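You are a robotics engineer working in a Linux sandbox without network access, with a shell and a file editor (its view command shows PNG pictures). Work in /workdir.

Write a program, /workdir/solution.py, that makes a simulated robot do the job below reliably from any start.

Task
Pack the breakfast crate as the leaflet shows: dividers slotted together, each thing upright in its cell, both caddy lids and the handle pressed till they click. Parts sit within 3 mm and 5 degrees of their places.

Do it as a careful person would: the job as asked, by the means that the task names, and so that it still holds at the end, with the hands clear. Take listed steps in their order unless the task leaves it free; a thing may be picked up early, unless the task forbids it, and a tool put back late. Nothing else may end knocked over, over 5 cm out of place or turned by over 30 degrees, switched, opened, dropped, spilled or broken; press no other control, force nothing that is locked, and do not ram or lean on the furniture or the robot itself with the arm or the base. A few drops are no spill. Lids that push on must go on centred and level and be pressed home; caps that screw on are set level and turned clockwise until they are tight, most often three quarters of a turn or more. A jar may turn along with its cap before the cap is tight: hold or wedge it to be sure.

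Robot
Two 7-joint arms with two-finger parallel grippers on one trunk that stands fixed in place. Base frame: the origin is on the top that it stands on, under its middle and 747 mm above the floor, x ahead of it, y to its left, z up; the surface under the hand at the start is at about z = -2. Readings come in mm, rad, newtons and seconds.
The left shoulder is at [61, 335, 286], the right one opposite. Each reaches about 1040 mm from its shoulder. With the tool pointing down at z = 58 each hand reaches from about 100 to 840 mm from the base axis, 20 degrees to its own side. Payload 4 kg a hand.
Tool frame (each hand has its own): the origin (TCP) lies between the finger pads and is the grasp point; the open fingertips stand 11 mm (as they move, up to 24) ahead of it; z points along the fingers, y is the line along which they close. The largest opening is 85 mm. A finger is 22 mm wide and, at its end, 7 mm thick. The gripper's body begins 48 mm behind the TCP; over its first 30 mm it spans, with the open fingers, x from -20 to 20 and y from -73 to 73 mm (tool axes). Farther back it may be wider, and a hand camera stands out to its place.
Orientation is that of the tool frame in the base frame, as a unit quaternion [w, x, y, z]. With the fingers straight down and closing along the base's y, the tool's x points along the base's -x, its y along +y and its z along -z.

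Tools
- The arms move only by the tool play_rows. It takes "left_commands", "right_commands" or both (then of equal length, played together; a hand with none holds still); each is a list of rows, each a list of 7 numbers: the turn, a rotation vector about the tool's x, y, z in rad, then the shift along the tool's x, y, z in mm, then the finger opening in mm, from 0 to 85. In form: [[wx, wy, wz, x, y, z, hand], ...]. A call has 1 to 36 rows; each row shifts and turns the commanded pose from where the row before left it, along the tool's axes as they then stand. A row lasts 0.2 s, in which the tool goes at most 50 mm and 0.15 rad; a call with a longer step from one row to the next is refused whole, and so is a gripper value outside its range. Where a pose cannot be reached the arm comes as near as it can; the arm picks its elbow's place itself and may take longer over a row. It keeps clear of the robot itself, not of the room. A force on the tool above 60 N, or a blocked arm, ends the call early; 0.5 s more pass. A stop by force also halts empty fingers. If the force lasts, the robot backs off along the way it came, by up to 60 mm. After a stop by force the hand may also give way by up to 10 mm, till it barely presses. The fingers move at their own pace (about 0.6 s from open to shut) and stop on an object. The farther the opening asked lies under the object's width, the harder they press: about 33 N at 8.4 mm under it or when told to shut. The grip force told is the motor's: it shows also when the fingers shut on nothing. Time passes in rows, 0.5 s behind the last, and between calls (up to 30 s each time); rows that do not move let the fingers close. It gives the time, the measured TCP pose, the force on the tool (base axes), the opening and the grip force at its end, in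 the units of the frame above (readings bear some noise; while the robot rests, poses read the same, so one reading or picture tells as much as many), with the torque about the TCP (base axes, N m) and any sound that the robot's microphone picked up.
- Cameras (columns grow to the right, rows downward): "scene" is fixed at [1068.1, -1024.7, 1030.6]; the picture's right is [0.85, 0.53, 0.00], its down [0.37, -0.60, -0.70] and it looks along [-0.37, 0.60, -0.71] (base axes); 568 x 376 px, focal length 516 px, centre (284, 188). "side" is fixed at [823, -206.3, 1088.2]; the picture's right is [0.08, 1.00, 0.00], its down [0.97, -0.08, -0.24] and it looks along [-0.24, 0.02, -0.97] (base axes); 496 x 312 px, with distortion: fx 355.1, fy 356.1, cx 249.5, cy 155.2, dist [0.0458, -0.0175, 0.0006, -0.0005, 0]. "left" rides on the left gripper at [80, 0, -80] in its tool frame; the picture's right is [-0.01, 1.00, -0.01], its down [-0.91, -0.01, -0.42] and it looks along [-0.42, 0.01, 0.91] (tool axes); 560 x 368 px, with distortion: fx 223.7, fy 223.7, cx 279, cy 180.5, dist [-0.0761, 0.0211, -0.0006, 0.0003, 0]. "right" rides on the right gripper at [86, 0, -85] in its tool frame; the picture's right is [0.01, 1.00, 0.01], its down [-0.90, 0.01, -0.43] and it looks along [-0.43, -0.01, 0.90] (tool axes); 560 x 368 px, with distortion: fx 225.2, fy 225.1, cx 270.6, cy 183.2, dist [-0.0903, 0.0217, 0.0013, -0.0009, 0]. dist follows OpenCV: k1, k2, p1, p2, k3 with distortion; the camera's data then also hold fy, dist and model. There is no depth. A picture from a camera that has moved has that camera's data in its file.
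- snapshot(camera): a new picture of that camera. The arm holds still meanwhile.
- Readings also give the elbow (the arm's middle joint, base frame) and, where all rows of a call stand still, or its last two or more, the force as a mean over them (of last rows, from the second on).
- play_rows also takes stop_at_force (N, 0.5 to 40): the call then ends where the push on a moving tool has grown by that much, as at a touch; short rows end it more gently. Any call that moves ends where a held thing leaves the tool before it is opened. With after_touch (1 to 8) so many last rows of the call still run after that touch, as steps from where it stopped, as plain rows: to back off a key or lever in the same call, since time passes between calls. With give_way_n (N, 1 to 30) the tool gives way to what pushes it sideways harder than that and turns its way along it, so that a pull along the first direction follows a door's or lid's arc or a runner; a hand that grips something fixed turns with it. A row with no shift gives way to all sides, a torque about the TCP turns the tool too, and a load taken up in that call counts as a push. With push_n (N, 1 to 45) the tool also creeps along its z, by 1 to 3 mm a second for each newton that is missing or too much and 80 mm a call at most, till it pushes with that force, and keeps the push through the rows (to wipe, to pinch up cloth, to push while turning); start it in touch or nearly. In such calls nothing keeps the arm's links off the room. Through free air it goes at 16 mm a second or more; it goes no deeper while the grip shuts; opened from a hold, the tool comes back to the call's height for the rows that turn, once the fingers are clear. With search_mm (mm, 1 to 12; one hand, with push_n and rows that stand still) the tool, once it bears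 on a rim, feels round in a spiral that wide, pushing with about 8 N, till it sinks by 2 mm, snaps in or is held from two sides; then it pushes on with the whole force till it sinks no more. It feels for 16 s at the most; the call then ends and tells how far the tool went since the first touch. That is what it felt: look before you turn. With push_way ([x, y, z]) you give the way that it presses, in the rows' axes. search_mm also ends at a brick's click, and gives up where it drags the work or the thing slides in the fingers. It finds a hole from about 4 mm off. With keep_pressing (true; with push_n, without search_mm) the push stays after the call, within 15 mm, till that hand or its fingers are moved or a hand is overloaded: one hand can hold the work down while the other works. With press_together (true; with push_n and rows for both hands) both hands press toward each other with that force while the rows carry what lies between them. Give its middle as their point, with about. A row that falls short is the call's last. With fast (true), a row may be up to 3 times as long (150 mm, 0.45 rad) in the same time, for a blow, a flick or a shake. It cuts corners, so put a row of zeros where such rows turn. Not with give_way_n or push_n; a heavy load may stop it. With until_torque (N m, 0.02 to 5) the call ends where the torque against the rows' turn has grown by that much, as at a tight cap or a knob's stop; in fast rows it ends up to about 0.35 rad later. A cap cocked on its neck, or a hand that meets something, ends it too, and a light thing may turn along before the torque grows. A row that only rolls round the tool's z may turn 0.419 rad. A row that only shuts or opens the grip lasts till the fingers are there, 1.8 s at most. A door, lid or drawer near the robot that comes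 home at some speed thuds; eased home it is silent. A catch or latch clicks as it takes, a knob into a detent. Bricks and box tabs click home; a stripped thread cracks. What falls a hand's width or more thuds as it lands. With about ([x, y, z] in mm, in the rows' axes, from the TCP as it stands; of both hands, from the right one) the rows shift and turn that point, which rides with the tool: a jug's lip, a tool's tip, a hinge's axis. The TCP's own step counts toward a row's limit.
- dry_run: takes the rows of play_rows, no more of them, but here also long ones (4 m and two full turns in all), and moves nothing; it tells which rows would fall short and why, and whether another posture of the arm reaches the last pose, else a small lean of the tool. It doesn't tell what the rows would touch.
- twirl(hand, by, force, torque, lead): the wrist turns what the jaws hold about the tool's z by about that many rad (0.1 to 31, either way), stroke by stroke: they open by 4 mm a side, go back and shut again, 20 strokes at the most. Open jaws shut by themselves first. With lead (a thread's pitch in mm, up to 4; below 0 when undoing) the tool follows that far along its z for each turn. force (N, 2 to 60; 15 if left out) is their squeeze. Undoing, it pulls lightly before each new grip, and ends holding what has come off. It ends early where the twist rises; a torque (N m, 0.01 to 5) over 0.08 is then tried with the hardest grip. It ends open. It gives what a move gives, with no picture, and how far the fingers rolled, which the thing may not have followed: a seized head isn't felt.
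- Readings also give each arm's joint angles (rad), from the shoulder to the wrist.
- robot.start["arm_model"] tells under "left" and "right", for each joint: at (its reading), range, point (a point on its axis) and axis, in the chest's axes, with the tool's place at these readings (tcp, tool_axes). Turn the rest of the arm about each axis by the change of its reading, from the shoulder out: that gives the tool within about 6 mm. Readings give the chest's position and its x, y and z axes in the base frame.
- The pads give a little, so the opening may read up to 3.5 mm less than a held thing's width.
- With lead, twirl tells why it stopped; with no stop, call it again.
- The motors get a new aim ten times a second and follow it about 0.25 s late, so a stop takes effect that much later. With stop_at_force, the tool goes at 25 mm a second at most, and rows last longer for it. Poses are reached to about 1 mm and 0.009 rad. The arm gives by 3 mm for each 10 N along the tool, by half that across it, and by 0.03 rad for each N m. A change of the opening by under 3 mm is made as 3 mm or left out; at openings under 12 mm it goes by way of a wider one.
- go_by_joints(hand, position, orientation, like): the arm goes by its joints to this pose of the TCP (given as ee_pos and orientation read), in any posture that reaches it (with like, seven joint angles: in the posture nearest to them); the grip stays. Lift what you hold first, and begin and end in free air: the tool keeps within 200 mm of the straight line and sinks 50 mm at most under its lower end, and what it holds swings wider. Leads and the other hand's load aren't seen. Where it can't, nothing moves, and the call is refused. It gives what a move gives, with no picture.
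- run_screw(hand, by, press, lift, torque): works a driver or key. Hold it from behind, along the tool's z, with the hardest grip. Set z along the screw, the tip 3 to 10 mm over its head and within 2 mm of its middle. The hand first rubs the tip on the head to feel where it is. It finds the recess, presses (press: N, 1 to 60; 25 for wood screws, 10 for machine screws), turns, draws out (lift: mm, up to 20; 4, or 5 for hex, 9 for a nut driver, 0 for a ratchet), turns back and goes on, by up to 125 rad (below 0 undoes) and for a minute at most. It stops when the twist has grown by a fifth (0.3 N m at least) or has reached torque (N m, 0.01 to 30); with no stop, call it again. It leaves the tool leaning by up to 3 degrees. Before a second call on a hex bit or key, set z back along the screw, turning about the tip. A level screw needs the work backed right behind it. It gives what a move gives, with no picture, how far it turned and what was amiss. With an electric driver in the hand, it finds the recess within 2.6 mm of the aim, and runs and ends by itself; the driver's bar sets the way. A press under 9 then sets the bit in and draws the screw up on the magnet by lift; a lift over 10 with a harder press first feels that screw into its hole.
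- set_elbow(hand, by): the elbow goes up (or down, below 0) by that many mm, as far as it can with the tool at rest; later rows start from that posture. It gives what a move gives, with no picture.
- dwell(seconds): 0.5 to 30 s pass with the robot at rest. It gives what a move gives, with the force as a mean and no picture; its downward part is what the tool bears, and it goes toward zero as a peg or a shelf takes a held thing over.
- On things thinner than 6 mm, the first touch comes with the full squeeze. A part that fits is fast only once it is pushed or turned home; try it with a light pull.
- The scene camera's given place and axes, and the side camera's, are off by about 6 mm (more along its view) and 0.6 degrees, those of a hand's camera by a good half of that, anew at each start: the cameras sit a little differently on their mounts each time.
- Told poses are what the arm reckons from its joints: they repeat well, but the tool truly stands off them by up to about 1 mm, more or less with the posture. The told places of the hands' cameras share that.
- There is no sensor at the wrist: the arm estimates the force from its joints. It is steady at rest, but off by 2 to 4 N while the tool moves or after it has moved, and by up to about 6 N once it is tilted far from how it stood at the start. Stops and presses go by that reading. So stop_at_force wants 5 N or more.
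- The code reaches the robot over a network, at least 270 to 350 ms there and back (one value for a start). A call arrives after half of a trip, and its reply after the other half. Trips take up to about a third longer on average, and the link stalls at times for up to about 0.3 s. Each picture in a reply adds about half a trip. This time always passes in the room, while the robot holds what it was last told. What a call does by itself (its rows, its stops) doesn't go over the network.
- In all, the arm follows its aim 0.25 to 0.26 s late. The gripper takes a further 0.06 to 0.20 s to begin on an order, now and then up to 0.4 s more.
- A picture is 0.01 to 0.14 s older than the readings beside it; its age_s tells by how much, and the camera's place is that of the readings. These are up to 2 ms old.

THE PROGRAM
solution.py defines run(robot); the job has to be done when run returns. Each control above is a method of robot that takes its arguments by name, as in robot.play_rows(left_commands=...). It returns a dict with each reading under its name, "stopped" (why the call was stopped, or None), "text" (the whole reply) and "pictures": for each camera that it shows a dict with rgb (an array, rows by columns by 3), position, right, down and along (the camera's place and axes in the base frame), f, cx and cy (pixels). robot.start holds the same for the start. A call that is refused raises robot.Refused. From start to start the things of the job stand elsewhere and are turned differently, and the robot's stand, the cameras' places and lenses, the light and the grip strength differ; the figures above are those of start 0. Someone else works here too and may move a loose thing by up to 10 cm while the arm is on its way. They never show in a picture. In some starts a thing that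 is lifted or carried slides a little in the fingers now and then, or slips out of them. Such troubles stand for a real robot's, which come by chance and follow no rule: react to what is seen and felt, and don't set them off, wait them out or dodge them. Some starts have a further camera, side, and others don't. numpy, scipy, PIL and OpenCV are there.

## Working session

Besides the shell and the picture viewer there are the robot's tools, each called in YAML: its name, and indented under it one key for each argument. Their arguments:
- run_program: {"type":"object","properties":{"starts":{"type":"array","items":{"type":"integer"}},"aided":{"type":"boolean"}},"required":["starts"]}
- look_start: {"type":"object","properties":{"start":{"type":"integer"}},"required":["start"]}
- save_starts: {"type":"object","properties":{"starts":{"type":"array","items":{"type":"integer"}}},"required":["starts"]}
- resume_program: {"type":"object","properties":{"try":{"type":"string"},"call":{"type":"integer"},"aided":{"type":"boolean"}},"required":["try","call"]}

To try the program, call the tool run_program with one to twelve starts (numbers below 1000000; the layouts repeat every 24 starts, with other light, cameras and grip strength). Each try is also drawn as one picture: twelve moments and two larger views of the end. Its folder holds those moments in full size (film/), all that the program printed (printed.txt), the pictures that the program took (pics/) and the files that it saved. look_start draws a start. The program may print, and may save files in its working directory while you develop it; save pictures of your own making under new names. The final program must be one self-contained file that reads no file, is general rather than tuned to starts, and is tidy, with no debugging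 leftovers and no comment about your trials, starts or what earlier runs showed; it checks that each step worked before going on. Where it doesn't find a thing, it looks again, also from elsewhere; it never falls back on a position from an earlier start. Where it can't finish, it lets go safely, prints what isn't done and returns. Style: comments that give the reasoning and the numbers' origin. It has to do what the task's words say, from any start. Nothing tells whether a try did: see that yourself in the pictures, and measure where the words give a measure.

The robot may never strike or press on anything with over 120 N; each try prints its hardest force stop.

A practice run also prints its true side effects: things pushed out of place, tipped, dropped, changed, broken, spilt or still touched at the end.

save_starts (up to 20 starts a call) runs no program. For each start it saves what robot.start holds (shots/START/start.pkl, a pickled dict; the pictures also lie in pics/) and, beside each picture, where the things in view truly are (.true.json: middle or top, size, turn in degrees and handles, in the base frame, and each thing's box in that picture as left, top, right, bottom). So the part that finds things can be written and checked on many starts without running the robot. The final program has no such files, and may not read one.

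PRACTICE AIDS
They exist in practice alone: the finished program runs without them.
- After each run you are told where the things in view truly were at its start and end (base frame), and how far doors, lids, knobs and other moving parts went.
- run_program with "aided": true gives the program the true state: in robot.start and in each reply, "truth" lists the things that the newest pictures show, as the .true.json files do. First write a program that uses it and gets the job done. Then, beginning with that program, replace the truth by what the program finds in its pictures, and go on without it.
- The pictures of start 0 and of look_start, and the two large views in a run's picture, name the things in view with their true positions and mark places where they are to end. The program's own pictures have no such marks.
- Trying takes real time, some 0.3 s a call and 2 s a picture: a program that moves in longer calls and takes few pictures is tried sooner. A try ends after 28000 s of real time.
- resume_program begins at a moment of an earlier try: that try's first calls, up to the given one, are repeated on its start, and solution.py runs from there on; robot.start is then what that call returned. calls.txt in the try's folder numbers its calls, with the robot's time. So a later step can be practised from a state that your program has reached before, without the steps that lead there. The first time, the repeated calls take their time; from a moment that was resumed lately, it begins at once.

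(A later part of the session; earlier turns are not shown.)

```bash
cd /workdir; cat src/i_job.py
```

```text
# ----------------------------------------------------------------------------------------------
# The job
# ----------------------------------------------------------------------------------------------

# The leaflet's steps in their order. Each part has its place in the crate's frame: x, y, z and turn.
STEPS = [
    {"long divider 1": (-30, 0, FLOOR, 90), "long divider 2": (30, 0, FLOOR, 90)},
    {"short divider 1": (0, -60, FLOOR, 0), "short divider 2": (0, 0, FLOOR, 0), "short divider 3": (0, 60, FLOOR, 0)},
    {"milk": (-60, -90, FLOOR, 0), "orange juice": (-60, -30, FLOOR, 0),
     "berry juice": (-60, 30, FLOOR, 0), "water": (-60, 90, FLOOR, 0)},
    {"tea": (0, -90, FLOOR, 0), "muesli": (0, -30, FLOOR, 0),
     "biscuits": (0, 30, FLOOR, 0), "coffee": (0, 90, FLOOR, 0)},
    {"tea lid": (0, -90, FLOOR + LID_SEAT, 0), "coffee lid": (0, 90, FLOOR + LID_SEAT, 0)},
    {"jam": (60, -90, FLOOR, 0), "salt": (60, -30, FLOOR, 0),
     "pepper": (60, 30, FLOOR, 0), "honey": (60, 90, FLOOR, 0)},
    {"handle": (0, 0, 13, 90)}]
PLACES = {name: place for step in STEPS for name, place in step.items()}
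SHAPES = {name: ROUND[name][0] if name in ROUND else {"long": LONG, "short": SHORT, "handle": HANDLE}[name.split()[0]]
          for name in PLACES}


def needed_for(name):
    """What must be done before a part: the dividers of earlier steps, a lid's caddy, and for the handle all else."""
    earlier = itertools.chain(*itertools.takewhile(lambda step: name not in step, STEPS))
    return {other for other in earlier if "divider" in other or name in (other + " lid", "handle")}


def propped(bar, place, heights):
    """A divider or the handle over its place, with either end raised by each of the heights."""
    return [bar.at(place * Pose(rot((a - b) / (2 * bar.shape.half) * EY), (0, 0, (a + b) / 2)))
            for a, b in itertools.product(heights, repeat=2)]


# Where the hands look from at first, in the crate's frame: eye, aim on the table, heading of the camera's side.
# Each hand sees the crate at three turns of its wrist, which its calibration needs.
SURVEY = {
    "left": [((150, 0, 280), (20, 0), 0), ((-20, 30, 280), (-20, 30), 0), ((0, 230, 280), (0, 50), 90),
             ((30, 520, 330), (30, 330), 90), ((130, 400, 340), (50, 380), 0), ((110, 250, 300), (40, 250), 0),
             ((30, 150, 310), (30, 350), -90), ((0, -60, 280), (0, 40), -90)],
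    "right": [((0, -520, 320), (0, -370), -90), ((0, -250, 280), (0, -70), -90), ((170, 0, 280), (40, 0), 0),
              ((200, -250, 320), (110, -250), 0), ((200, -470, 320), (110, -450), 0),
              ((-40, -420, 320), (-170, -420), 0), ((-40, -200, 320), (-170, -220), 0),
              ((-20, -10, 300), (-110, 0), 0), ((0, 60, 280), (0, -40), 90), ((0, -200, 320), (0, -380), 90)]}


class Lookout(Cell):
    """Finds and measures the parts."""

    def __init__(self, robot):
        super().__init__(robot)
        self.vouched = set()    # parts that one picture doubted and several then showed in the same place
        self.tours = 0

    def loose(self):
        held = [arm.load for arm in self.arms.values()]
        return [body for name, body in self.bodies.items() if name not in self.packed and body not in held]

    def tour(self):
        """Both hands look over the whole table, each time from somewhat other places."""
        frame, views = self.board.pose, {}
        aside = 50 * level(2.4 * self.tours) * (self.tours > 0)
        self.tours += 1
        for hand, arm in self.arms.items():
            arm.other.park()
            views[hand] = [arm.look() for eye, aim, yaw in SURVEY[hand]
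                           if arm.face(frame(eye) + aside, frame((*aim, 0)), heading(frame.x) + yaw * DEG)]
        return views

    def look_around(self, point):
        """Pictures of a spot from all sides, by the free hand that is better placed."""
        arm = min(self.arms.values(), key=lambda arm: (bool(arm.load), abs(norm(point - SHOULDER[arm.hand]) - 480)))
        arm.other.park()
        yaw, spot = heading(point - SHOULDER[arm.hand]), vec(*point[:2], self.board.pose.p[2])
        return [arm.look() for turn in vec(0, 90, 180, 270) * DEG
                if arm.face(spot + 130 * level(yaw + turn) + 290 * UP, spot, yaw + np.sin(turn))]

    def gauge(self, crate, views):
        """Calibrates the hands' cameras on a crate that is roughly known. Returns it measured; None if it isn't there."""
        if min(map(len, views.values())) < 4:
            return None
        both = views["left"] + views["right"]
        fingers = [finger_view(views[hand], arm.camera) for hand, arm in self.arms.items()]
        for _ in range(2):
            crate = sharpen_crate(crate, both)
            calibrate(crate, both, fingers)
        # Over 0.75 of its outline lies on edges where it truly is, and about 0.5 where its rim's edges are mixed up.
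        return crate if support(crate, both)[0] > 0.62 else None

    def survey(self):
        """Finds the crate, the leaflet and the parts."""
        for arm in self.arms.values():
            arm.unroll()
        # If the first pictures don't show the crate, the hands look for it over the middle of their reach.
        self.board = find_crate(list(self.first_views.values())) or Body("crate", CRATE, MID_REACH, 1.0)
        for _ in range(3):
            views = self.tour()
            both = views["left"] + views["right"]
            self.crate = self.gauge(self.board, views)
            if self.crate:
                break
            self.board = find_crate(both) or self.board
        else:
            raise Trouble("the crate isn't in sight")
        self.board = self.crate.at(self.crate.pose)
        self.leaflet = find_leaflet(self.board, both)
        for hand in HANDS:
            set_white(self.leaflet, views[hand])
        self.find(set(PLACES) - set(ROUND), views["left"], self.board.point(20, 300, 0), 260)
        self.find(ROUND, views["right"] + views["left"][:1], self.board.point(-20, -220, 0), 470)

    def find(self, names, views, middle, reach):
        """Enters those of the named parts that are missing and that the pictures show near a point."""
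        names = [name for name in PLACES if name in names and name not in self.bodies]
        for kinds in ((HANDLE,), (LONG, SHORT)):
            shapes = [SHAPES[name] for name in names if SHAPES[name] in kinds]
            for body in find_bars(shapes, self.board, views, middle, reach, self.known()) if shapes else ():
                body.name = next(name for name in names if SHAPES[name] is body.shape and name not in self.bodies)
                self.bodies[body.name] = body
        if names := [name for name in names if name in ROUND]:
            found = find_round(names, self.board, self.leaflet, views, middle, reach, self.known(), self.carried)
            self.bodies.update({body.name: body for body in found})

    def find_at_place(self, body, views):
        """Enters a lost part if it has dropped onto its place. There it may have caught at one end or at both."""
        place, others = self.place_of(body.name), self.around()
        tries = propped(body, place, range(0, 45, 11)) if body.shape.half else [body.at(place.shifted(z * UP)) for z in (0, 5, 10)]
        for guess in tries:
            shift_search(guess, views, (8, 8, 0), 1, others, guess.pose.R)
            fit(guess, views, others, (5, 3, 2, 1.5), frame=Pose(guess.pose.R, guess.middle))
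        best = max(tries, key=lambda guess: evidence(guess, views, others))
        print("   at place", body.name, place.local(best.pose.p).round(1), (rotvec(place.R.T @ best.pose.R) / DEG).round(), round(rating(best, views, others), 2))  #DBG
        if rating(best, views, others) > 0.55:
            self.bodies[body.name] = best

    def doubted(self, views, point, reach):
        """The loose parts near a point that the pictures should show at their places, but don't."""
        def missed(body):
            others = self.around(body)
            seen = fit(body.at(body.pose), views, others, (3, 2), "xy")
            if 20 < support(seen, views, others)[1] and rating(seen, views, others) < .5: print("   weak", body.name, round(rating(seen, views, others), 2), np.round(support(seen, views, others, 1.3), 2))  #DBG
            return support(seen, views, others)[1] > 20 and rating(seen, views, others) < 0.38

        return [body for body in self.loose() if norm((body.middle - point)[:2]) < reach and missed(body)]

    def search(self, name):
        """Looks for lost parts where they were last and, if the named one is still missing, everywhere."""
        while self.lost:
            point = next(iter(self.lost.values())).middle
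            views = self.look_around(point)
            for body in self.doubted(views, point, 200):
                self.lose(body)
            near = [self.lost.pop(n) for n, old in list(self.lost.items()) if norm((old.middle - point)[:2]) < 200]
            for old in near:
                if norm((old.middle - self.place_of(old.name).p)[:2]) < 20:
                    self.find_at_place(old, views)
            self.find(PLACES, views, point, 300)
            for old in near:
                print("   searched", old.name, old.pose.p.round(), "->", old.name in self.bodies and (self.bodies[old.name].pose.p.round(), round(self.bodies[old.name].tilt / DEG)))  #DBG
                if old.name in self.bodies and norm(self.bodies[old.name].middle - old.middle) < 5:
                    self.vouched.add(old.name)
        if name not in self.bodies:
            views = [view for some in self.tour().values() for view in some]
            for body in self.loose():
                if body in self.doubted(best_views(views, body.middle, 5), body.middle, 1):
                    del self.bodies[body.name]
            for y in (-300, 300):
                self.find(PLACES, views, self.board.point(-20, y, 0), 450)
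        if name not in self.bodies:
            raise Trouble("it isn't in sight")

    def look_at_crate(self, arm):
        """A picture from each hand. The crate, with all in it, is put where the working arm sees it, and the other
        picture is moved to agree: that takes out the arms' own errors, and the crate's creeping under pushes."""
        views, others = [arm.look(), arm.other.look()], self.around(self.crate)
        both = fit(shift_search(self.crate.at(self.crate.pose), views, (6, 6, 0), 1.5, others), views, others, (3, 2), "xyY")
        seen = [fit(both.at(both.pose), [view], others, (1.5, 1), "xyY") for view in views]
        shares = [support(crate, [view], others)[0] for crate, view in zip(seen, views)]
        print("    anchor", arm.hand, *[self.crate.pose.local(c.pose.p).round(1) for c in seen], np.round(shares, 2))  #DBG
        if shares[0] < 0.5:
            self.look_round_crate()
            raise Trouble("the crate isn't where it was")
        self.move_crate(seen[0].pose)
        views[1].told = seen[0].pose * seen[1].pose.inverse() * views[1].told
        return views[:1 + (shares[1] > 0.5)]

    def look_round_crate(self):
        """Pictures of the crate from all sides, in which it is found anew."""
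        views, old = self.look_around(self.crate.middle), self.crate.pose
        tries, others = [self.crate.at(old)], self.around(self.crate)
        if found := find_crate(views):
            turn = wrap(2 * (heading(found.pose.x) - heading(old.x))) / 2
            tries.append(self.crate.at(Pose(rot(turn * UP) @ old.R, (*found.pose.p[:2], old.p[2]))))
        for crate in tries:
            fit(shift_search(crate, views, (8, 8, 0), 2, others), views, others, (3, 2, 1.5), "xyY")
        self.move_crate(max(tries, key=lambda crate: support(crate, views, others)[0]).pose)
        return views

    def move_crate(self, pose):
        change, self.crate.pose = pose * self.crate.pose.inverse(), pose
        for name in self.packed:
            self.bodies[name].pose = change * self.bodies[name].pose

    def measure_load(self, arm, views):
        """Finds how a part sits in the fingers. It can only shift and turn in the plane of the pads."""
        body, pads, others, free = arm.load, backed(arm.pose, -12), self.around(arm.load), "xzP"
        if body.shape is HANDLE:        # its round bar can also roll between the pads
            pads, free = Pose(body.pose.R, body.point(0, 0, HANDLE_BAR)), "xzPR"
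        before = body.pose  #DBG

        def fitted(guess):      # in the air, only a fifth of an outline meets edges by chance
            return evidence(fit(guess, views, others, (4, 2, 1, 1), free, pads), views, others, 1, 0.2)

        tries = [(1.2 * fitted(body), body.pose)]      # mostly it hasn't slid
        for turn, axis in itertools.product(range(-24, 25, 4), (pads.y, pads.x)[:len(free) - 2]):
            slid = body.at(body.pose.turned(rot(turn * DEG * axis), pads.p))
            tries.append((fitted(shift_search(slid, views, (9, 0, 24), 1.5, others, pads.R)), slid.pose))
        body.pose = max(tries, key=lambda pair: pair[0])[1]
        print("    load", pads.local((body.pose * before.inverse())(pads.p)).round(1), round((rotvec(body.pose.R @ before.R.T) @ pads.y) / DEG, 1), [np.round(support(body, [v], others), 2).tolist() for v in views], "slid" * (body.pose is not tries[0][1]), round(max([t[0] for t in tries[1:]]) / tries[0][0], 2))  #DBG
        arm.take_up(body)

    def measure_packed(self, name, views):
        """Fits a part that stands at its height in the crate. Returns its way off its place: endless if it isn't there."""
        body, place = self.bodies[name], self.place_of(name)
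        others = self.around(*self.group(name))
        if name in ROUND:
            shape = LID_ON_CADDY if body.shape is LID else body.shape
            seen = Body(name, shape, Pose(place.R, (*body.pose.p[:2], place.p[2])), body.scale)
            fit(shift_search(seen, views, (7, 7, 0), 1, others), views, others, (2, 1, 1), "xy")
        else:       # a divider or the handle may stand proud at either end
            tries = propped(body, place, (0, 2.5, 5, 7.5, RIM - FLOOR))
            seen = max((fit(guess, views, others, (2, 1), "y", place) for guess in tries),
                       key=lambda guess: evidence(guess, views, others, 1, 0.2))
        print("    packed", name, place.local(seen.pose.p).round(1), round(seen.tilt / DEG, 1), [np.round(support(seen, [v], others, 1.3), 2).tolist() for v in views], round(rating(seen, views, others), 2))  #DBG
        if support(seen, views, others, 1.3)[0] < 0.45:
            return np.inf
        for part in self.group(name):
            part.pose = self.place_of(part.name).shifted((seen.pose.p - place.p) * (name in ROUND))
        return max(norm(seen.point(x, 0, 0) - body.at(place).point(x, 0, 0)) for x in (-body.shape.half, body.shape.half))

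    def group(self, name):
        """A part, and with a lid its caddy."""
        return [self.bodies[part] for part in {name, name.removesuffix(" lid")}]

    def place_of(self, name):
        x, y, z, turn = PLACES[name]
        return Pose(self.crate.pose.R @ rot(turn * DEG * UP), self.crate.point(x, y, z))
```

```bash
cd /workdir; cat src/j_job.py
```

```text
class Job(Lookout):
    """Handles the parts."""

    def __init__(self, robot):
        super().__init__(robot)
        self.done = set()
        self.failed = []        # tool poses of grasps that didn't work

    # Picking up

    def seats(self, name, step):
        """A part's place, in the turns that it may have there."""
        return [self.place_of(name) * Pose(rot(a * DEG * UP)) for a in range(0, 360, step if name in ROUND else 180)]

    def rated(self, arm, body, grasps):
        """(merit, grasp), counting in how awkward it will be to put the part in its place when it is held so."""
        costs, seats = {}, self.seats(body.name, 30)
        for grasp in grasps:
            hold = grasp.pose.inverse()
            key = (*hold.p.round(), *hold.z.round(2))
            if key not in costs:
                costs[key] = min(effort(arm.hand, seat * grasp.pose) for seat in seats) if by_top(hold) else 0
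            yield grasp.merit - min(costs[key], 12), grasp

    def grasp_choices(self, bodies, *without):
        """(merit, (arm, body, grasp)) for any of the bodies, the best first."""
        obstacles = {body: self.obstacles(body, *without).near(body.middle, 450) for body in bodies}
        options = []
        for body, arm in itertools.product(bodies, self.arms.values()):
            for merit, grasp in self.rated(arm, body, grasps_of(body)):
                pose = body.pose * grasp.pose
                crossing = max(0, -arm.side * self.board.pose.local(pose.p)[1]) / 150       # each arm has its own side
                cost = effort(arm.hand, pose) + crossing + 2 * sum(alike(pose, other) for other in self.failed)
                if cost < np.inf:
                    options.append((merit - cost, (arm, body, grasp)))

        def deduction(option):
            _, body, grasp = option
            return cramp(room_for(body.pose * grasp.pose, grasp.opening, grasp.width, obstacles[body]))

        return best_first(options, deduction)

    def best_merit(self, bodies, *without):
        return next(self.grasp_choices(bodies, *without), [-99])[0]

    def blockers(self, bodies, merit):
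        """One or two loose parts that are worth moving aside for a better grasp; each move counts as 4 in merit."""
        near = [b for b in self.loose() if b not in bodies and min(norm(b.middle - a.middle) for a in bodies) < 160]
        for count in range(1, min(int(-merit / 5), len(near), 2) + 1):
            merits = {some: min(self.best_merit(bodies, *some), self.best_merit(some))
                      for some in itertools.combinations(near, count)}
            print("  merit", round(merit, 1), {"+".join(b.name for b in some): round(g, 1) for some, g in merits.items() if g > merit})  #DBG
            if max(merits.values()) > merit + 4 * count:
                return list(max(merits, key=merits.get))
        return []

    def fetch(self, name, insist):
        """Picks a part up; of dividers, the one that is easiest to get at. Returns the arm that has it."""
        bodies = [self.bodies[name]] if name in ROUND else [b for b in self.loose() if b.shape is SHAPES[name]]
        strays = [body for body in self.loose() if over_crate(self.crate, body.middle)]     # these can't wait
        bodies = [body for body in bodies if body in strays] or bodies
        merit = self.best_merit(bodies)
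        if merit < -5 and name in ROUND and not (insist or strays):
            raise Trouble("it is hard to get at, and waits")
        in_the_way = [body for body in strays if body not in bodies] or self.blockers(bodies, merit)
        while in_the_way:
            arm = self.pick(in_the_way)
            choices = itertools.islice(self.grasp_choices(bodies, *in_the_way), 1)
            in_the_way.remove(arm.load)
            self.set_down(arm, *(hand_solids(85).placed(body.pose * grasp.pose) for _, (_, body, grasp) in choices))
        arm = self.pick(bodies)
        twin = self.bodies[name]
        twin.name, arm.load.name = arm.load.name, name
        self.bodies.update({twin.name: twin, name: arm.load})
        return arm

    def pick(self, bodies):
        tried = {arm: [] for arm in self.arms.values()}
        for merit, (arm, body, grasp) in self.grasp_choices(bodies):
            pose = body.pose * grasp.pose
            if len(tried[arm]) == 4 or any(alike(pose, other) for other in tried[arm]):
                continue
            # It looks from above the tallest part if it can, in case one has been put here meanwhile.
            hovers = [backed(pose, back) for back in (np.clip(self.board.pose.p[2] + 142 - pose.p[2], 60, 120), 60)]
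            hovers = [hover for hover in hovers if clearance([hover], 85, self.obstacles(body)) > 2]
            if not hovers:
                continue
            hover = min(hovers, key=lambda hover: max(strain(arm.hand, hover), 0.8))
            print("  pick", body.name, arm.hand, round(merit, 1), "room", round(room_for(pose, grasp.opening, grasp.width, self.obstacles(body)), 1), round(grasp.opening), grasp.pose.p.round(), pose.p.round(), pose.z.round(2))  #DBG
            arm.grip(85)
            if arm.reach(hover, [pose, pose.shifted(50 * UP)]):
                self.confirm(body, arm.look())
                self.close_on(arm, body, grasp)
                arm.take_up(body)
                arm.rise(50, 12)
                return arm
            tried[arm].append(pose)
        raise Trouble("no hand gets at it")

    def confirm(self, body, view):
        """Makes sure that a part and its neighbours are still there, and takes its place as this arm sees it."""
        seen = fit(body.at(body.pose), [view], self.around(body), (4, 2, 1), "xy" if body.name in ROUND else "xyY")
        print("    look", (seen.pose.p - body.pose.p).round(1), np.round(support(seen, [view], self.around(body)), 2), round(rating(seen, [view], self.around(body)), 2))  #DBG
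        moved = {*self.doubted([view], body.middle, 180), *[body] * int(norm(seen.middle - body.middle) > 4)}
        if moved := [other for other in moved if other.name not in self.vouched]:
            for other in moved:
                self.lose(other)
            raise Trouble(f"the {moved[0].name} isn't where it was")
        if norm(seen.middle - body.middle) <= 4:
            body.pose = seen.pose

    def close_on(self, arm, body, grasp):
        pose = backed(body.pose * grasp.pose, -grasp.rub)
        arm.grip(grasp.opening)
        arm.settle(backed(pose, 36))
        if arm.feel_to(pose) and pose.gap(arm.pose)[0] > 2:
            trouble = "the fingers met something on their way in"
        else:
            arm.settle(pose)
            arm.grip(0)
            print("    grip", arm.width, round(grasp.width, 1), pose.local(arm.pose.p).round(1), arm.force)  #DBG
            if max(grasp.width - 4, 2) < arm.width < grasp.width + 3:
                return
            trouble = f"the fingers closed to {arm.width:.0f} mm instead of {grasp.width:.0f}"
        self.failed.append(pose)
        arm.let_go(grasp.opening)
        if body in self.loose():
            self.lose(body)
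        raise Trouble(trouble)

    def hand_over(self, giver):
        """A part that was picked up by its side goes to the other hand, which takes it by its top."""
        taker, body, give = giver.other, giver.load, giver.hold.inverse()
        opening = giver.width + 16
        fingers = hand_solids(opening).placed(give)
        ranked = best_first(((merit + abs(g.pose.y @ give.y), g) for merit, g in self.rated(taker, body, top_grasps(body))),
                            lambda g: cramp(room_for(g.pose, g.opening, g.width, fingers) - 4))
        grasps = [grasp for _, grasp in itertools.islice(ranked, 2)]
        options = []
        for x, y, z in itertools.product((-40, 50), (-270, -135, 0, 135, 270), (200, 270)):
            spot = self.board.point(x, y, z)
            # Beside the crate if it can be, so that what slips doesn't fall into it.
            cost = 2 * (abs(y) < 200) + z / 50 + norm(spot - giver.pose.p) / 300
            for R in meeting_axes(give, grasps[0].pose):
                held = Pose(R, spot - R @ give.p)
                if (R @ (give.z - grasps[0].pose.z))[1] * giver.side < -0.5:
                    leans = sum(angle_between(R @ tool.z, -UP) ** 2 for tool in (give, grasps[0].pose))
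                    options += [(-cost - 2 * leans, (held * give, held * grasp.pose, grasp)) for grasp in grasps]
        obstacles = self.obstacles(body)

        def deduction(option):
            total = effort(giver.hand, option[0]) + effort(taker.hand, option[1])
            rooms = (clearance([pose, backed(pose, 70)], 85, obstacles, arm.cargo) for pose, arm in zip(option, (giver, taker)))
            return total if total < np.inf and min(rooms) > 25 else np.inf

        tried = []
        for merit, (offer, take, grasp) in best_first(options, deduction):
            if any(alike(offer, a) and alike(take, b) for a, b in tried):
                continue
            print("  meet", round(merit, 1), self.board.pose.local(offer.p).round(), offer.z.round(2), take.z.round(2), "room", round(room_for(grasp.pose, grasp.opening, grasp.width, fingers), 1))  #DBG
            taker.grip(85)
            if giver.reach(offer, [backed(offer, 70)]) and taker.travel(backed(take, 70), [take]):
                break
            tried.append((offer, take))
            if len(tried) == 5:
                raise Trouble("the hands can't meet")
        else:
            raise Trouble("the hands can't meet")
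        views = [giver.look(), taker.look()]
        self.measure_load(giver, views)
        self.close_on(taker, body, grasp)
        giver.load = None
        body.pose = taker.pose * grasp.pose.inverse()
        taker.take_up(body)
        giver.let_go(opening, 70)
        return taker

    def set_down(self, arm, *keep_off):
        """Puts what an arm holds on a free spot: upright if it is held by its top, else lying."""
        body, board = arm.load, self.board
        things, obstacles = Solids.join([self.around(body), *keep_off]), self.obstacles(body)
        lean = turn_onto(body.pose.z, UP) if by_top(arm.hold) else turn_onto(arm.pose.z, -UP)
        level_body = rot((heading(board.pose.x) - heading(lean @ arm.pose.x)) * UP) @ lean @ body.pose.R
        options = []
        for x, y, turn in itertools.product((-60, 30, 120), (*range(-360, 361, 40), -432, 432), (0, 90, 180, 270)):
            laid = Pose(rot(turn * DEG * UP) @ level_body)
            points = laid(body.shape.cloud * body.scale)
            laid = laid.shifted(board.point(x, y, 0) - (*points.mean(0)[:2], points[:, 2].min()))
            below, on_board = ground(board, points + laid.p), board.pose.local(points + laid.p) / board.scale
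            # Wholly on the board or wholly beside it, and not in front of it, where the table may end.
            if np.ptp(below) == 0 and on_board[:, 0].max() < BOARD_X[1] and RACK.distance(on_board).min() > 8:
                pose = laid.shifted((below[0] - board.pose.p[2]) * UP) * arm.hold.inverse()
                room = things.distance(points + laid.p).min()
                if room > 12:
                    options.append((min(room, 80) / 10 - norm(pose.p - arm.pose.p) / 150 - effort(arm.hand, pose), pose))
        opening = max(arm.width + 14, 16)
        for _, pose in itertools.islice(best_first(options, lambda p: cramp(clearance([p], opening, obstacles))), 6):
            print("  set down", body.name, board.pose.local(pose.p).round())  #DBG
            if arm.reach(pose.shifted(40 * UP), [pose]):
                arm.touch_down(pose)
                print("    down", (arm.pose.p - pose.p).round(1), arm.force)  #DBG
                if body.shape is HANDLE and by_top(arm.hold):
                    self.steady(arm)
                arm.let_go(max(opening, arm.opening))
                return
        raise Trouble("there is no free spot for it")

    def steady(self, arm):
        """The handle topples at a lean of 4 degrees, so the fingers stay round its bar till it is seen to stand free.

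        In righting itself the bar moves by 10 mm at the most. If it has gone on to a finger, that pushes it back.
        """
        handle, others, arm.load = arm.load, self.around(arm.load), None
        for opening in (arm.width + 6, 45):
            arm.grip(opening)
        for _ in range(3):
            handle.pose = arm.pose * arm.hold
            aside = arm.pose.local(shift_search(handle, [arm.look()], (0, 16, 0), 0.5, others, arm.pose.R).top)[1]
            print("    aside", round(aside, 1))  #DBG
            if abs(aside) < 12:
                return
            arm.go([arm.pose.shifted(-np.sign(aside) * way * arm.pose.y) for way in (abs(aside) + 11, 11)], 2)

    # Putting in

    def attend(self, name, choices, opening, height):
        """Brings an arm over a part's place, at the best of some (arm, pose), and the other to watch from aside."""
        obstacles = self.obstacles(*self.group(name))

        def deduction(choice):
            arm, pose = choice
            # The other hand watches from the front corner on its side, and sees most along the pads' normal.
            corner = self.crate.pose.R @ level(-arm.side * 50 * DEG)
            return (effort(arm.hand, pose) + cramp(room_for(pose, opening, opening, obstacles))
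                    + 2 * abs(pose.x @ corner) + 0.3 * pose.gap(arm.pose)[1] + pose.gap(arm.pose)[0] / 30)

        tried = []
        for _, (arm, pose) in best_first(((0, choice) for choice in choices), deduction):
            if not any(alike(pose, other) for other in tried) and len(tried) < 4:
                hover = pose.shifted(height * UP)
                if arm.crowded([hover, pose]):
                    self.watch(arm.other, name, pose)
                if arm.reach(hover, [pose]):
                    self.watch(arm.other, name, pose)
                    return arm, pose
                tried.append(pose)
        raise Trouble("its place is out of reach")

    def watch(self, arm, name, worker):
        """Takes an arm's camera to where it sees a place in the crate, past the other hand that will work there."""
        target, aside = self.crate.point(*PLACES[name][:2], 75), 0.3
        if name == "handle":    # its roll in the fingers shows only where a leg is seen at a slant, not on edge
            target, aside = self.crate.point(0, arm.side * HANDLE_SPAN, 110), 0.6
        path = [planned_solids(arm.other.hand, worker.shifted(rise * UP)) for rise in (60, 0, 120)]
        screens = Solids.join([self.around(*self.group(name)), path[0]])
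        points = target + np.array([22 * level(a) + z * UP for a in range(6) for z in (-5, 15)])
        options = []
        for bearing, rise, distance in itertools.product(np.arange(0, 360, 15) * DEG, (33, 45), (270, 340)):
            eye = target + distance * (np.cos(rise * DEG) * level(bearing) + np.sin(rise * DEG) * UP)
            if level(bearing) @ self.crate.pose.y * arm.side > aside:
                merit = (3 * abs(level(bearing) @ worker.y) - 10 * screens.hides(points, eye).mean() - distance / 70
                         - rise / 15)
                for turn in range(-90, 91, 30):
                    pose = arm.viewpoint(eye, target, bearing + turn * DEG)
                    options.append((merit - abs(turn) / 90 - 0.5 * pose.gap(arm.pose)[1], pose))
        arm.take_post(options, Solids.join(path))

    def aim(self, arm):
        """Measures the crate and the part in the fingers. Returns the pose at which the part is to end."""
        body, views = arm.load, self.look_at_crate(arm)
        self.measure_load(arm, views)
        seat = self.place_of(body.name)
        if body.shape is LID and self.measure_packed(body.name.removesuffix(" lid"), views) < np.inf:
            seat.p[:2] = self.bodies[body.name.removesuffix(" lid")].pose.p[:2]
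        if body.name in ROUND:
            seat.R = turn_onto(body.pose.z, UP) @ body.pose.R
        elif seat.x @ body.pose.x < 0:
            seat.R = seat.R @ rot(np.pi * UP)
        return seat

    def put(self, arm):
        body, name = arm.load, arm.load.name
        opening = max(arm.width + 10, 16)
        entry = {LID: 12, HANDLE: 28, LONG: 33}.get(body.shape, 45)     # over its seat, where it begins to go in
        _, pose = self.attend(name, [(arm, seat * arm.hold.inverse()) for seat in self.seats(name, 10)], opening, entry + 20)
        for _ in range(3):
            seat, planned = self.aim(arm), pose
            pose = seat * arm.hold.inverse()
            if planned.gap(pose)[1] > 4 * DEG and clearance([pose], opening, self.obstacles(body)) < 0:
                raise Trouble("it has turned in the fingers")
            arm.settle(pose.shifted((entry + 7) * UP))
            if body.shape in (LONG, SHORT):
                arm.thread(seat)
                print("    threaded", seat.local(body.pose.p).round(1), arm.force)  #DBG
            arm.touch_down(pose)
            print("    down", seat.local(body.pose.p).round(1), arm.force)  #DBG
            for _ in range(2):
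                if arm.pose.p[2] - pose.p[2] > 3.5 and name not in self.clicked:
                    arm.stir(pose)
                    arm.touch_down(pose)
                    print("    down", seat.local(body.pose.p).round(1), arm.force)  #DBG
            if body.shape is HANDLE and arm.pose.p[2] - pose.p[2] < 4.5:
                arm.feel_to(pose.shifted(-10 * UP))     # legs that are beside their sockets sink on to the board
                print("    firm", seat.local(body.pose.p).round(1), arm.force)  #DBG
            if -6 < arm.pose.p[2] - pose.p[2] < 4.5 or name in self.clicked:
                self.packed.add(name)
                arm.let_go(opening)
                return
            arm.wiggle([pose.shifted((entry + 20) * UP)], 2)
        raise Trouble("it doesn't go in")

    def stand_over(self, name):
        """Brings the better placed arm, open, over a part in the crate. Returns it, and its grasp of the part."""
        body = self.bodies[name]
        grasps = top_grasps(body, [0])
        grasps = [grasp for grasp in grasps if grasp.merit == grasps[0].merit]
        if "handle" in self.packed and name in ROUND and PLACES[name][0] == 0:
            for grasp in grasps:    # astride the bar, with the palm (48 mm behind the TCP) 6 mm over it
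                grasp.pose.p[2] = body.pose.local(self.bodies["handle"].top)[2] - 42
        choices = {(arm, self.place_of(name) * grasp.pose): grasp for arm in self.arms.values() for grasp in grasps}
        arm, pose = self.attend(name, choices, grasps[0].opening, 65)
        arm.grip(85)
        return arm, choices[arm, pose]

    def press(self, name):
        """Presses a lid or the handle with the shut fingertips, harder each time, until it clicks."""
        arm, grasp = self.stand_over(name)
        body = self.bodies[name]
        arm.grip(0)
        pose = Pose((self.place_of(name) * grasp.pose).R, body.top + tip_reach(0) * UP)
        arm.settle(pose.shifted(10 * UP))
        arm.touch_down(pose)
        print("    on top", round(arm.pose.p[2] - tip_reach(0) - body.height - self.place_of(name).p[2], 1), arm.force)  #DBG
        for force in (15, 28, 40):
            top = arm.pose
            if abs(top.p[2] - pose.p[2]) > 5:       # it is cocked, or no longer there
                break
            arm.play([top.shifted(-depth * UP) for depth in (*range(4, 37, 4), 28, 20)], stop_at_force=force, after_touch=2)
            print("    press", force, (arm.pose.p - top.p).round(1), arm.force)  #DBG
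            arm.go([top.shifted(3 * UP)], 10)
            arm.touch_down(top)
            print("    on top", round(arm.pose.p[2] - tip_reach(0) - body.height - self.place_of(name).p[2], 1), arm.force)  #DBG
            if name in self.clicked:
                break
        arm.rise(50)
        if name not in self.clicked:
            self.packed.discard(name)       # so that it is taken off and set on afresh
            raise Trouble("it didn't click")

    def check(self, name):
        """Measures where a part sits, and moves a round thing that is off the middle of its cell.

        The cameras err by 0.6 mm as a rule and by 1.5 at the most, so it has to be seen well within the 3 mm that are
        allowed. A divider that isn't home is taken out again; a handle that has clicked is held by its sockets.
        """
        body = self.bodies[name]
        amiss = 3 if body.shape in (LONG, SHORT) else np.inf
        for limit in (1.2, 1.5, 1.8, 2.2):
            arm, grasp = self.stand_over(name)
            if (off := self.measure_packed(name, self.look_at_crate(arm))) >= amiss:
                if (off := self.measure_packed(name, self.look_round_crate())) >= amiss:
                    self.lose(body)
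                    raise Trouble("it isn't seen in its place")
                arm, grasp = self.stand_over(name)
            if off < limit or name not in ROUND:
                return
            self.close_on(arm, body, grasp)
            pose = self.place_of(name) * grasp.pose
            arm.settle(pose.shifted(1.2 * UP))
            arm.touch_down(pose)
            body.pose = arm.pose * grasp.pose.inverse()
            arm.let_go(grasp.opening)
        raise Trouble("it doesn't stay in the middle of its place")

    # The order of work

    def holder(self):
        return next((arm for arm in self.arms.values() if arm.load), None)

    def advance(self, name, insist):
        """Takes a part from where it is now to its place."""
        self.task, arm = name, self.holder()
        if arm and arm.load.name != name:
            self.set_down(arm)
        if not self.holder():
            self.search(name)
        if fresh := name not in self.packed:
            self.clicked.discard(name)
            arm = self.holder() or self.fetch(name, insist)
            self.put(arm if by_top(arm.hold) else self.hand_over(arm))
        if SHAPES[name] in (HANDLE, LID) and (fresh or name not in self.clicked):
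            self.press(name)
        self.check(name)

    def work(self, names):
        """Does the parts of one step, each in up to six tries."""
        waiting, tries = [name for name in names if needed_for(name) <= self.done], dict.fromkeys(names, 0)
        waiting = [name for name in waiting if name not in self.done]  #DBG
        while waiting:
            name = waiting.pop(0)
            print(name, self.readings["clock"])  #DBG
            try:
                self.advance(name, insist=tries[name] > 0 or not waiting)
                self.done.add(name)
            except (Trouble, self.robot.Refused) as trouble:
                print(f"{name}: {trouble}")
                tries[name] += 1
                tries[name] += 2 * ("in sight" in str(trouble))  #DBG
                # What is in the hand or has just been lost goes on, but for one fresh start; else the others come first.
                goes_on = (self.holder() or name in self.lost) and tries[name] != 3
                if tries[name] < 6:
                    waiting.insert(0 if goes_on else len(waiting), name)

    def review(self):
        """Measures again all that stands loose in its cell. Returns the names of what is no longer in place."""
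        views = self.look_round_crate()
        names = [name for name in ROUND if name in self.done and name + " lid" not in self.packed]
        names = [name for name in names if self.measure_packed(name, views) > 1.8]
        self.done -= set(names)
        return names

    def pack(self):
        for step in STEPS[:-1]:
            self.work(step)
        self.work(self.review())
        self.work(STEPS[-1])
        self.work(self.review())

    def clear_hands(self):
        if arm := self.holder():
            try:
                self.set_down(arm)
            except Trouble:     # then it is lowered on the spot till it rests on something
                arm.feel_to(arm.pose.shifted(-arm.pose.p[2] * UP))
                arm.let_go(arm.width + 14)
        for arm in self.arms.values():
            arm.park()


def run(robot):
    job = Job(robot)
    for stage in (job.survey, job.pack, job.clear_hands):
        try:
            stage()
        except Exception as trouble:        # whatever it is, the hands still have to let go safely
            print(f"Stopped: {trouble!r}")
            import traceback; print(traceback.format_exc())  #DBG
        if not job.leaflet:     # the table wasn't made out, so nothing was touched
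            break
    undone = [name for name in PLACES if name not in job.done]
    print("Not done: " + ", ".join(undone) if undone else "The crate is packed.")
```

```bash
cd /workdir; cp -r src src_bak9; cat dev/ed.py; awk 'length>120 && !/#DBG/ {print FILENAME":"FNR": "$0}' src/*.py; python -c "import pyflakes" ; python -c "import pycodestyle"; python --version; ls runs | tail -14; ls runs/038_start166 runs/038_start166/pics | head -60
```

```text
def sub(path, old, new):
    s=open(path).read(); assert s.count(old)==1,(path,s.count(old),old); open(path,'w').write(s.replace(old,new))
def between(path, a, b, new):
    s=open(path).read(); i=s.index(a); j=s.index(b,i+1) if b else len(s); open(path,'w').write(s[:i]+new+s[j:])
src/f_round.py:121:     scores = np.array([flank_votes(views, centres, np.tile(axis, (len(centres), 1)), 21 * board.scale) for axis in axes])
src/f_round.py:201:     if isinstance(body.shape, Lathe):       # a shiny flank may mirror the table, so a clear outline outweighs any colour
src/f_round.py:315:             votes[a, b] = cv2.blur(np.minimum(np.roll(edges[a], aside, 1), np.roll(edges[b], -aside, 1)), (1, third)) - 0.22
src/f_round.py:352:                        for half, pose in strip_guesses(views, middle, reach, tops, width, by_half)), known, 9, len(shapes) + 3)
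src/f_round.py:372:         model, pivot, heights, width = Body("", SHORT, None, scale), DIVIDER_HEIGHT / 2, np.arange(-6, 66, 7), 45 * scale
src/f_round.py:386:             if abs(bar.pose.z[2]) < 0.12 and bar.middle[2] < ground(board, bar.middle) + 5:     # flat, but for the fit's error
src/g_arm.py:168:         return self.play([pose.shifted(2 * level(k * np.pi / 2)) for k, pose in enumerate(poses)] + poses[-1:], **options)
src/g_arm.py:265:         """The last joint starts near one of its stops, where `posture` can't tell which; this rolls it half way back."""
src/h_grasp.py:32:         width, yaws = 2 * scale * shape.radius_at(shape.height - np.arange(depth - 4)).max(), np.arange(0, 360, 15) * DEG
src/h_grasp.py:35:                   np.sin(pitch * DEG) * level(yaw) - np.cos(pitch * DEG) * UP, yaw, width, opening, merit - abs(pitch) / 8)
src/h_grasp.py:55:     if body.shape is HANDLE:    # each kind: the roll round the part's length, the width held, the tips' way past the axle
src/h_grasp.py:56:         axle, ends, kinds = HANDLE_BAR, (70, 95), [(roll, BAR_WIDTH, past) for roll in range(45, 316, 15) for past in (7.5, 18)]
src/h_grasp.py:63:         grasp = Grasp(vec(side * end, 0, 0.1 * abs(pitch) - past), way, yaw, width * body.scale, width * body.scale + spare,
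src/i_job.py:80:         """Calibrates the hands' cameras on a crate that is roughly known. Returns it measured; None if it isn't there."""
src/i_job.py:128:         tries = propped(body, place, range(0, 45, 11)) if body.shape.half else [body.at(place.shifted(z * UP)) for z in (0, 5, 10)]
src/i_job.py:177:         both = fit(shift_search(self.crate.at(self.crate.pose), views, (6, 6, 0), 1.5, others), views, others, (3, 2), "xyY")
src/i_job.py:224:         """Fits a part that stands at its height in the crate. Returns its way off its place: endless if it isn't there."""
src/i_job.py:240:         return max(norm(seen.point(x, 0, 0) - body.at(place).point(x, 0, 0)) for x in (-body.shape.half, body.shape.half))
src/j_job.py:138:         ranked = best_first(((merit + abs(g.pose.y @ give.y), g) for merit, g in self.rated(taker, body, top_grasps(body))),
src/j_job.py:155:             rooms = (clearance([pose, backed(pose, 70)], 85, obstacles, arm.cargo) for pose, arm in zip(option, (giver, taker)))
src/j_job.py:197:                     options.append((min(room, 80) / 10 - norm(pose.p - arm.pose.p) / 150 - effort(arm.hand, pose), pose))
src/j_job.py:287:         _, pose = self.attend(name, [(arm, seat * arm.hold.inverse()) for seat in self.seats(name, 10)], opening, entry + 20)
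src/j_job.py:340:             arm.play([top.shifted(-depth * UP) for depth in (*range(4, 37, 4), 28, 20)], stop_at_force=force, after_touch=2)
src/j_job.py:411:                 # What is in the hand or has just been lost goes on, but for one fresh start; else the others come first.
Python 3.13.15
036_start153
037_start150
038_start155
038_start156
038_start157
038_start158
038_start159
038_start160
038_start161
038_start162
038_start163
038_start164
038_start165
038_start166
runs/038_start166:
calls.txt
film
film.png
log.txt
pics
printed.txt
rec.pkl
solution.py
state.pkl

runs/038_start166/pics:
000_left.json
000_left.png
000_right.json
000_right.png
000_scene.json
000_scene.png
000_side.json
000_side.png
009_left.json
009_left.png
013_left.json
013_left.png
016_left.json
016_left.png
020_left.json
020_left.png
023_left.json
023_left.png
027_left.json
027_left.png
030_left.json
030_left.png
034_left.json
034_left.png
040_right.json
040_right.png
044_right.json
044_right.png
047_right.json
047_right.png
051_right.json
051_right.png
054_right.json
054_right.png
058_right.json
058_right.png
061_right.json
061_right.png
065_right.json
065_right.png
068_right.json
068_right.png
072_right.json
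072_right.png
076_left.json
076_left.png
090_left.json
090_left.pngTraceback (most recent call last):
  File "<string>", line 1, in <module>
    import pyflakes
ModuleNotFoundError: No module named 'pyflakes'
Traceback (most recent call last):
  File "<string>", line 1, in <module>
    import pycodestyle
ModuleNotFoundError: No module named 'pycodestyle'
```

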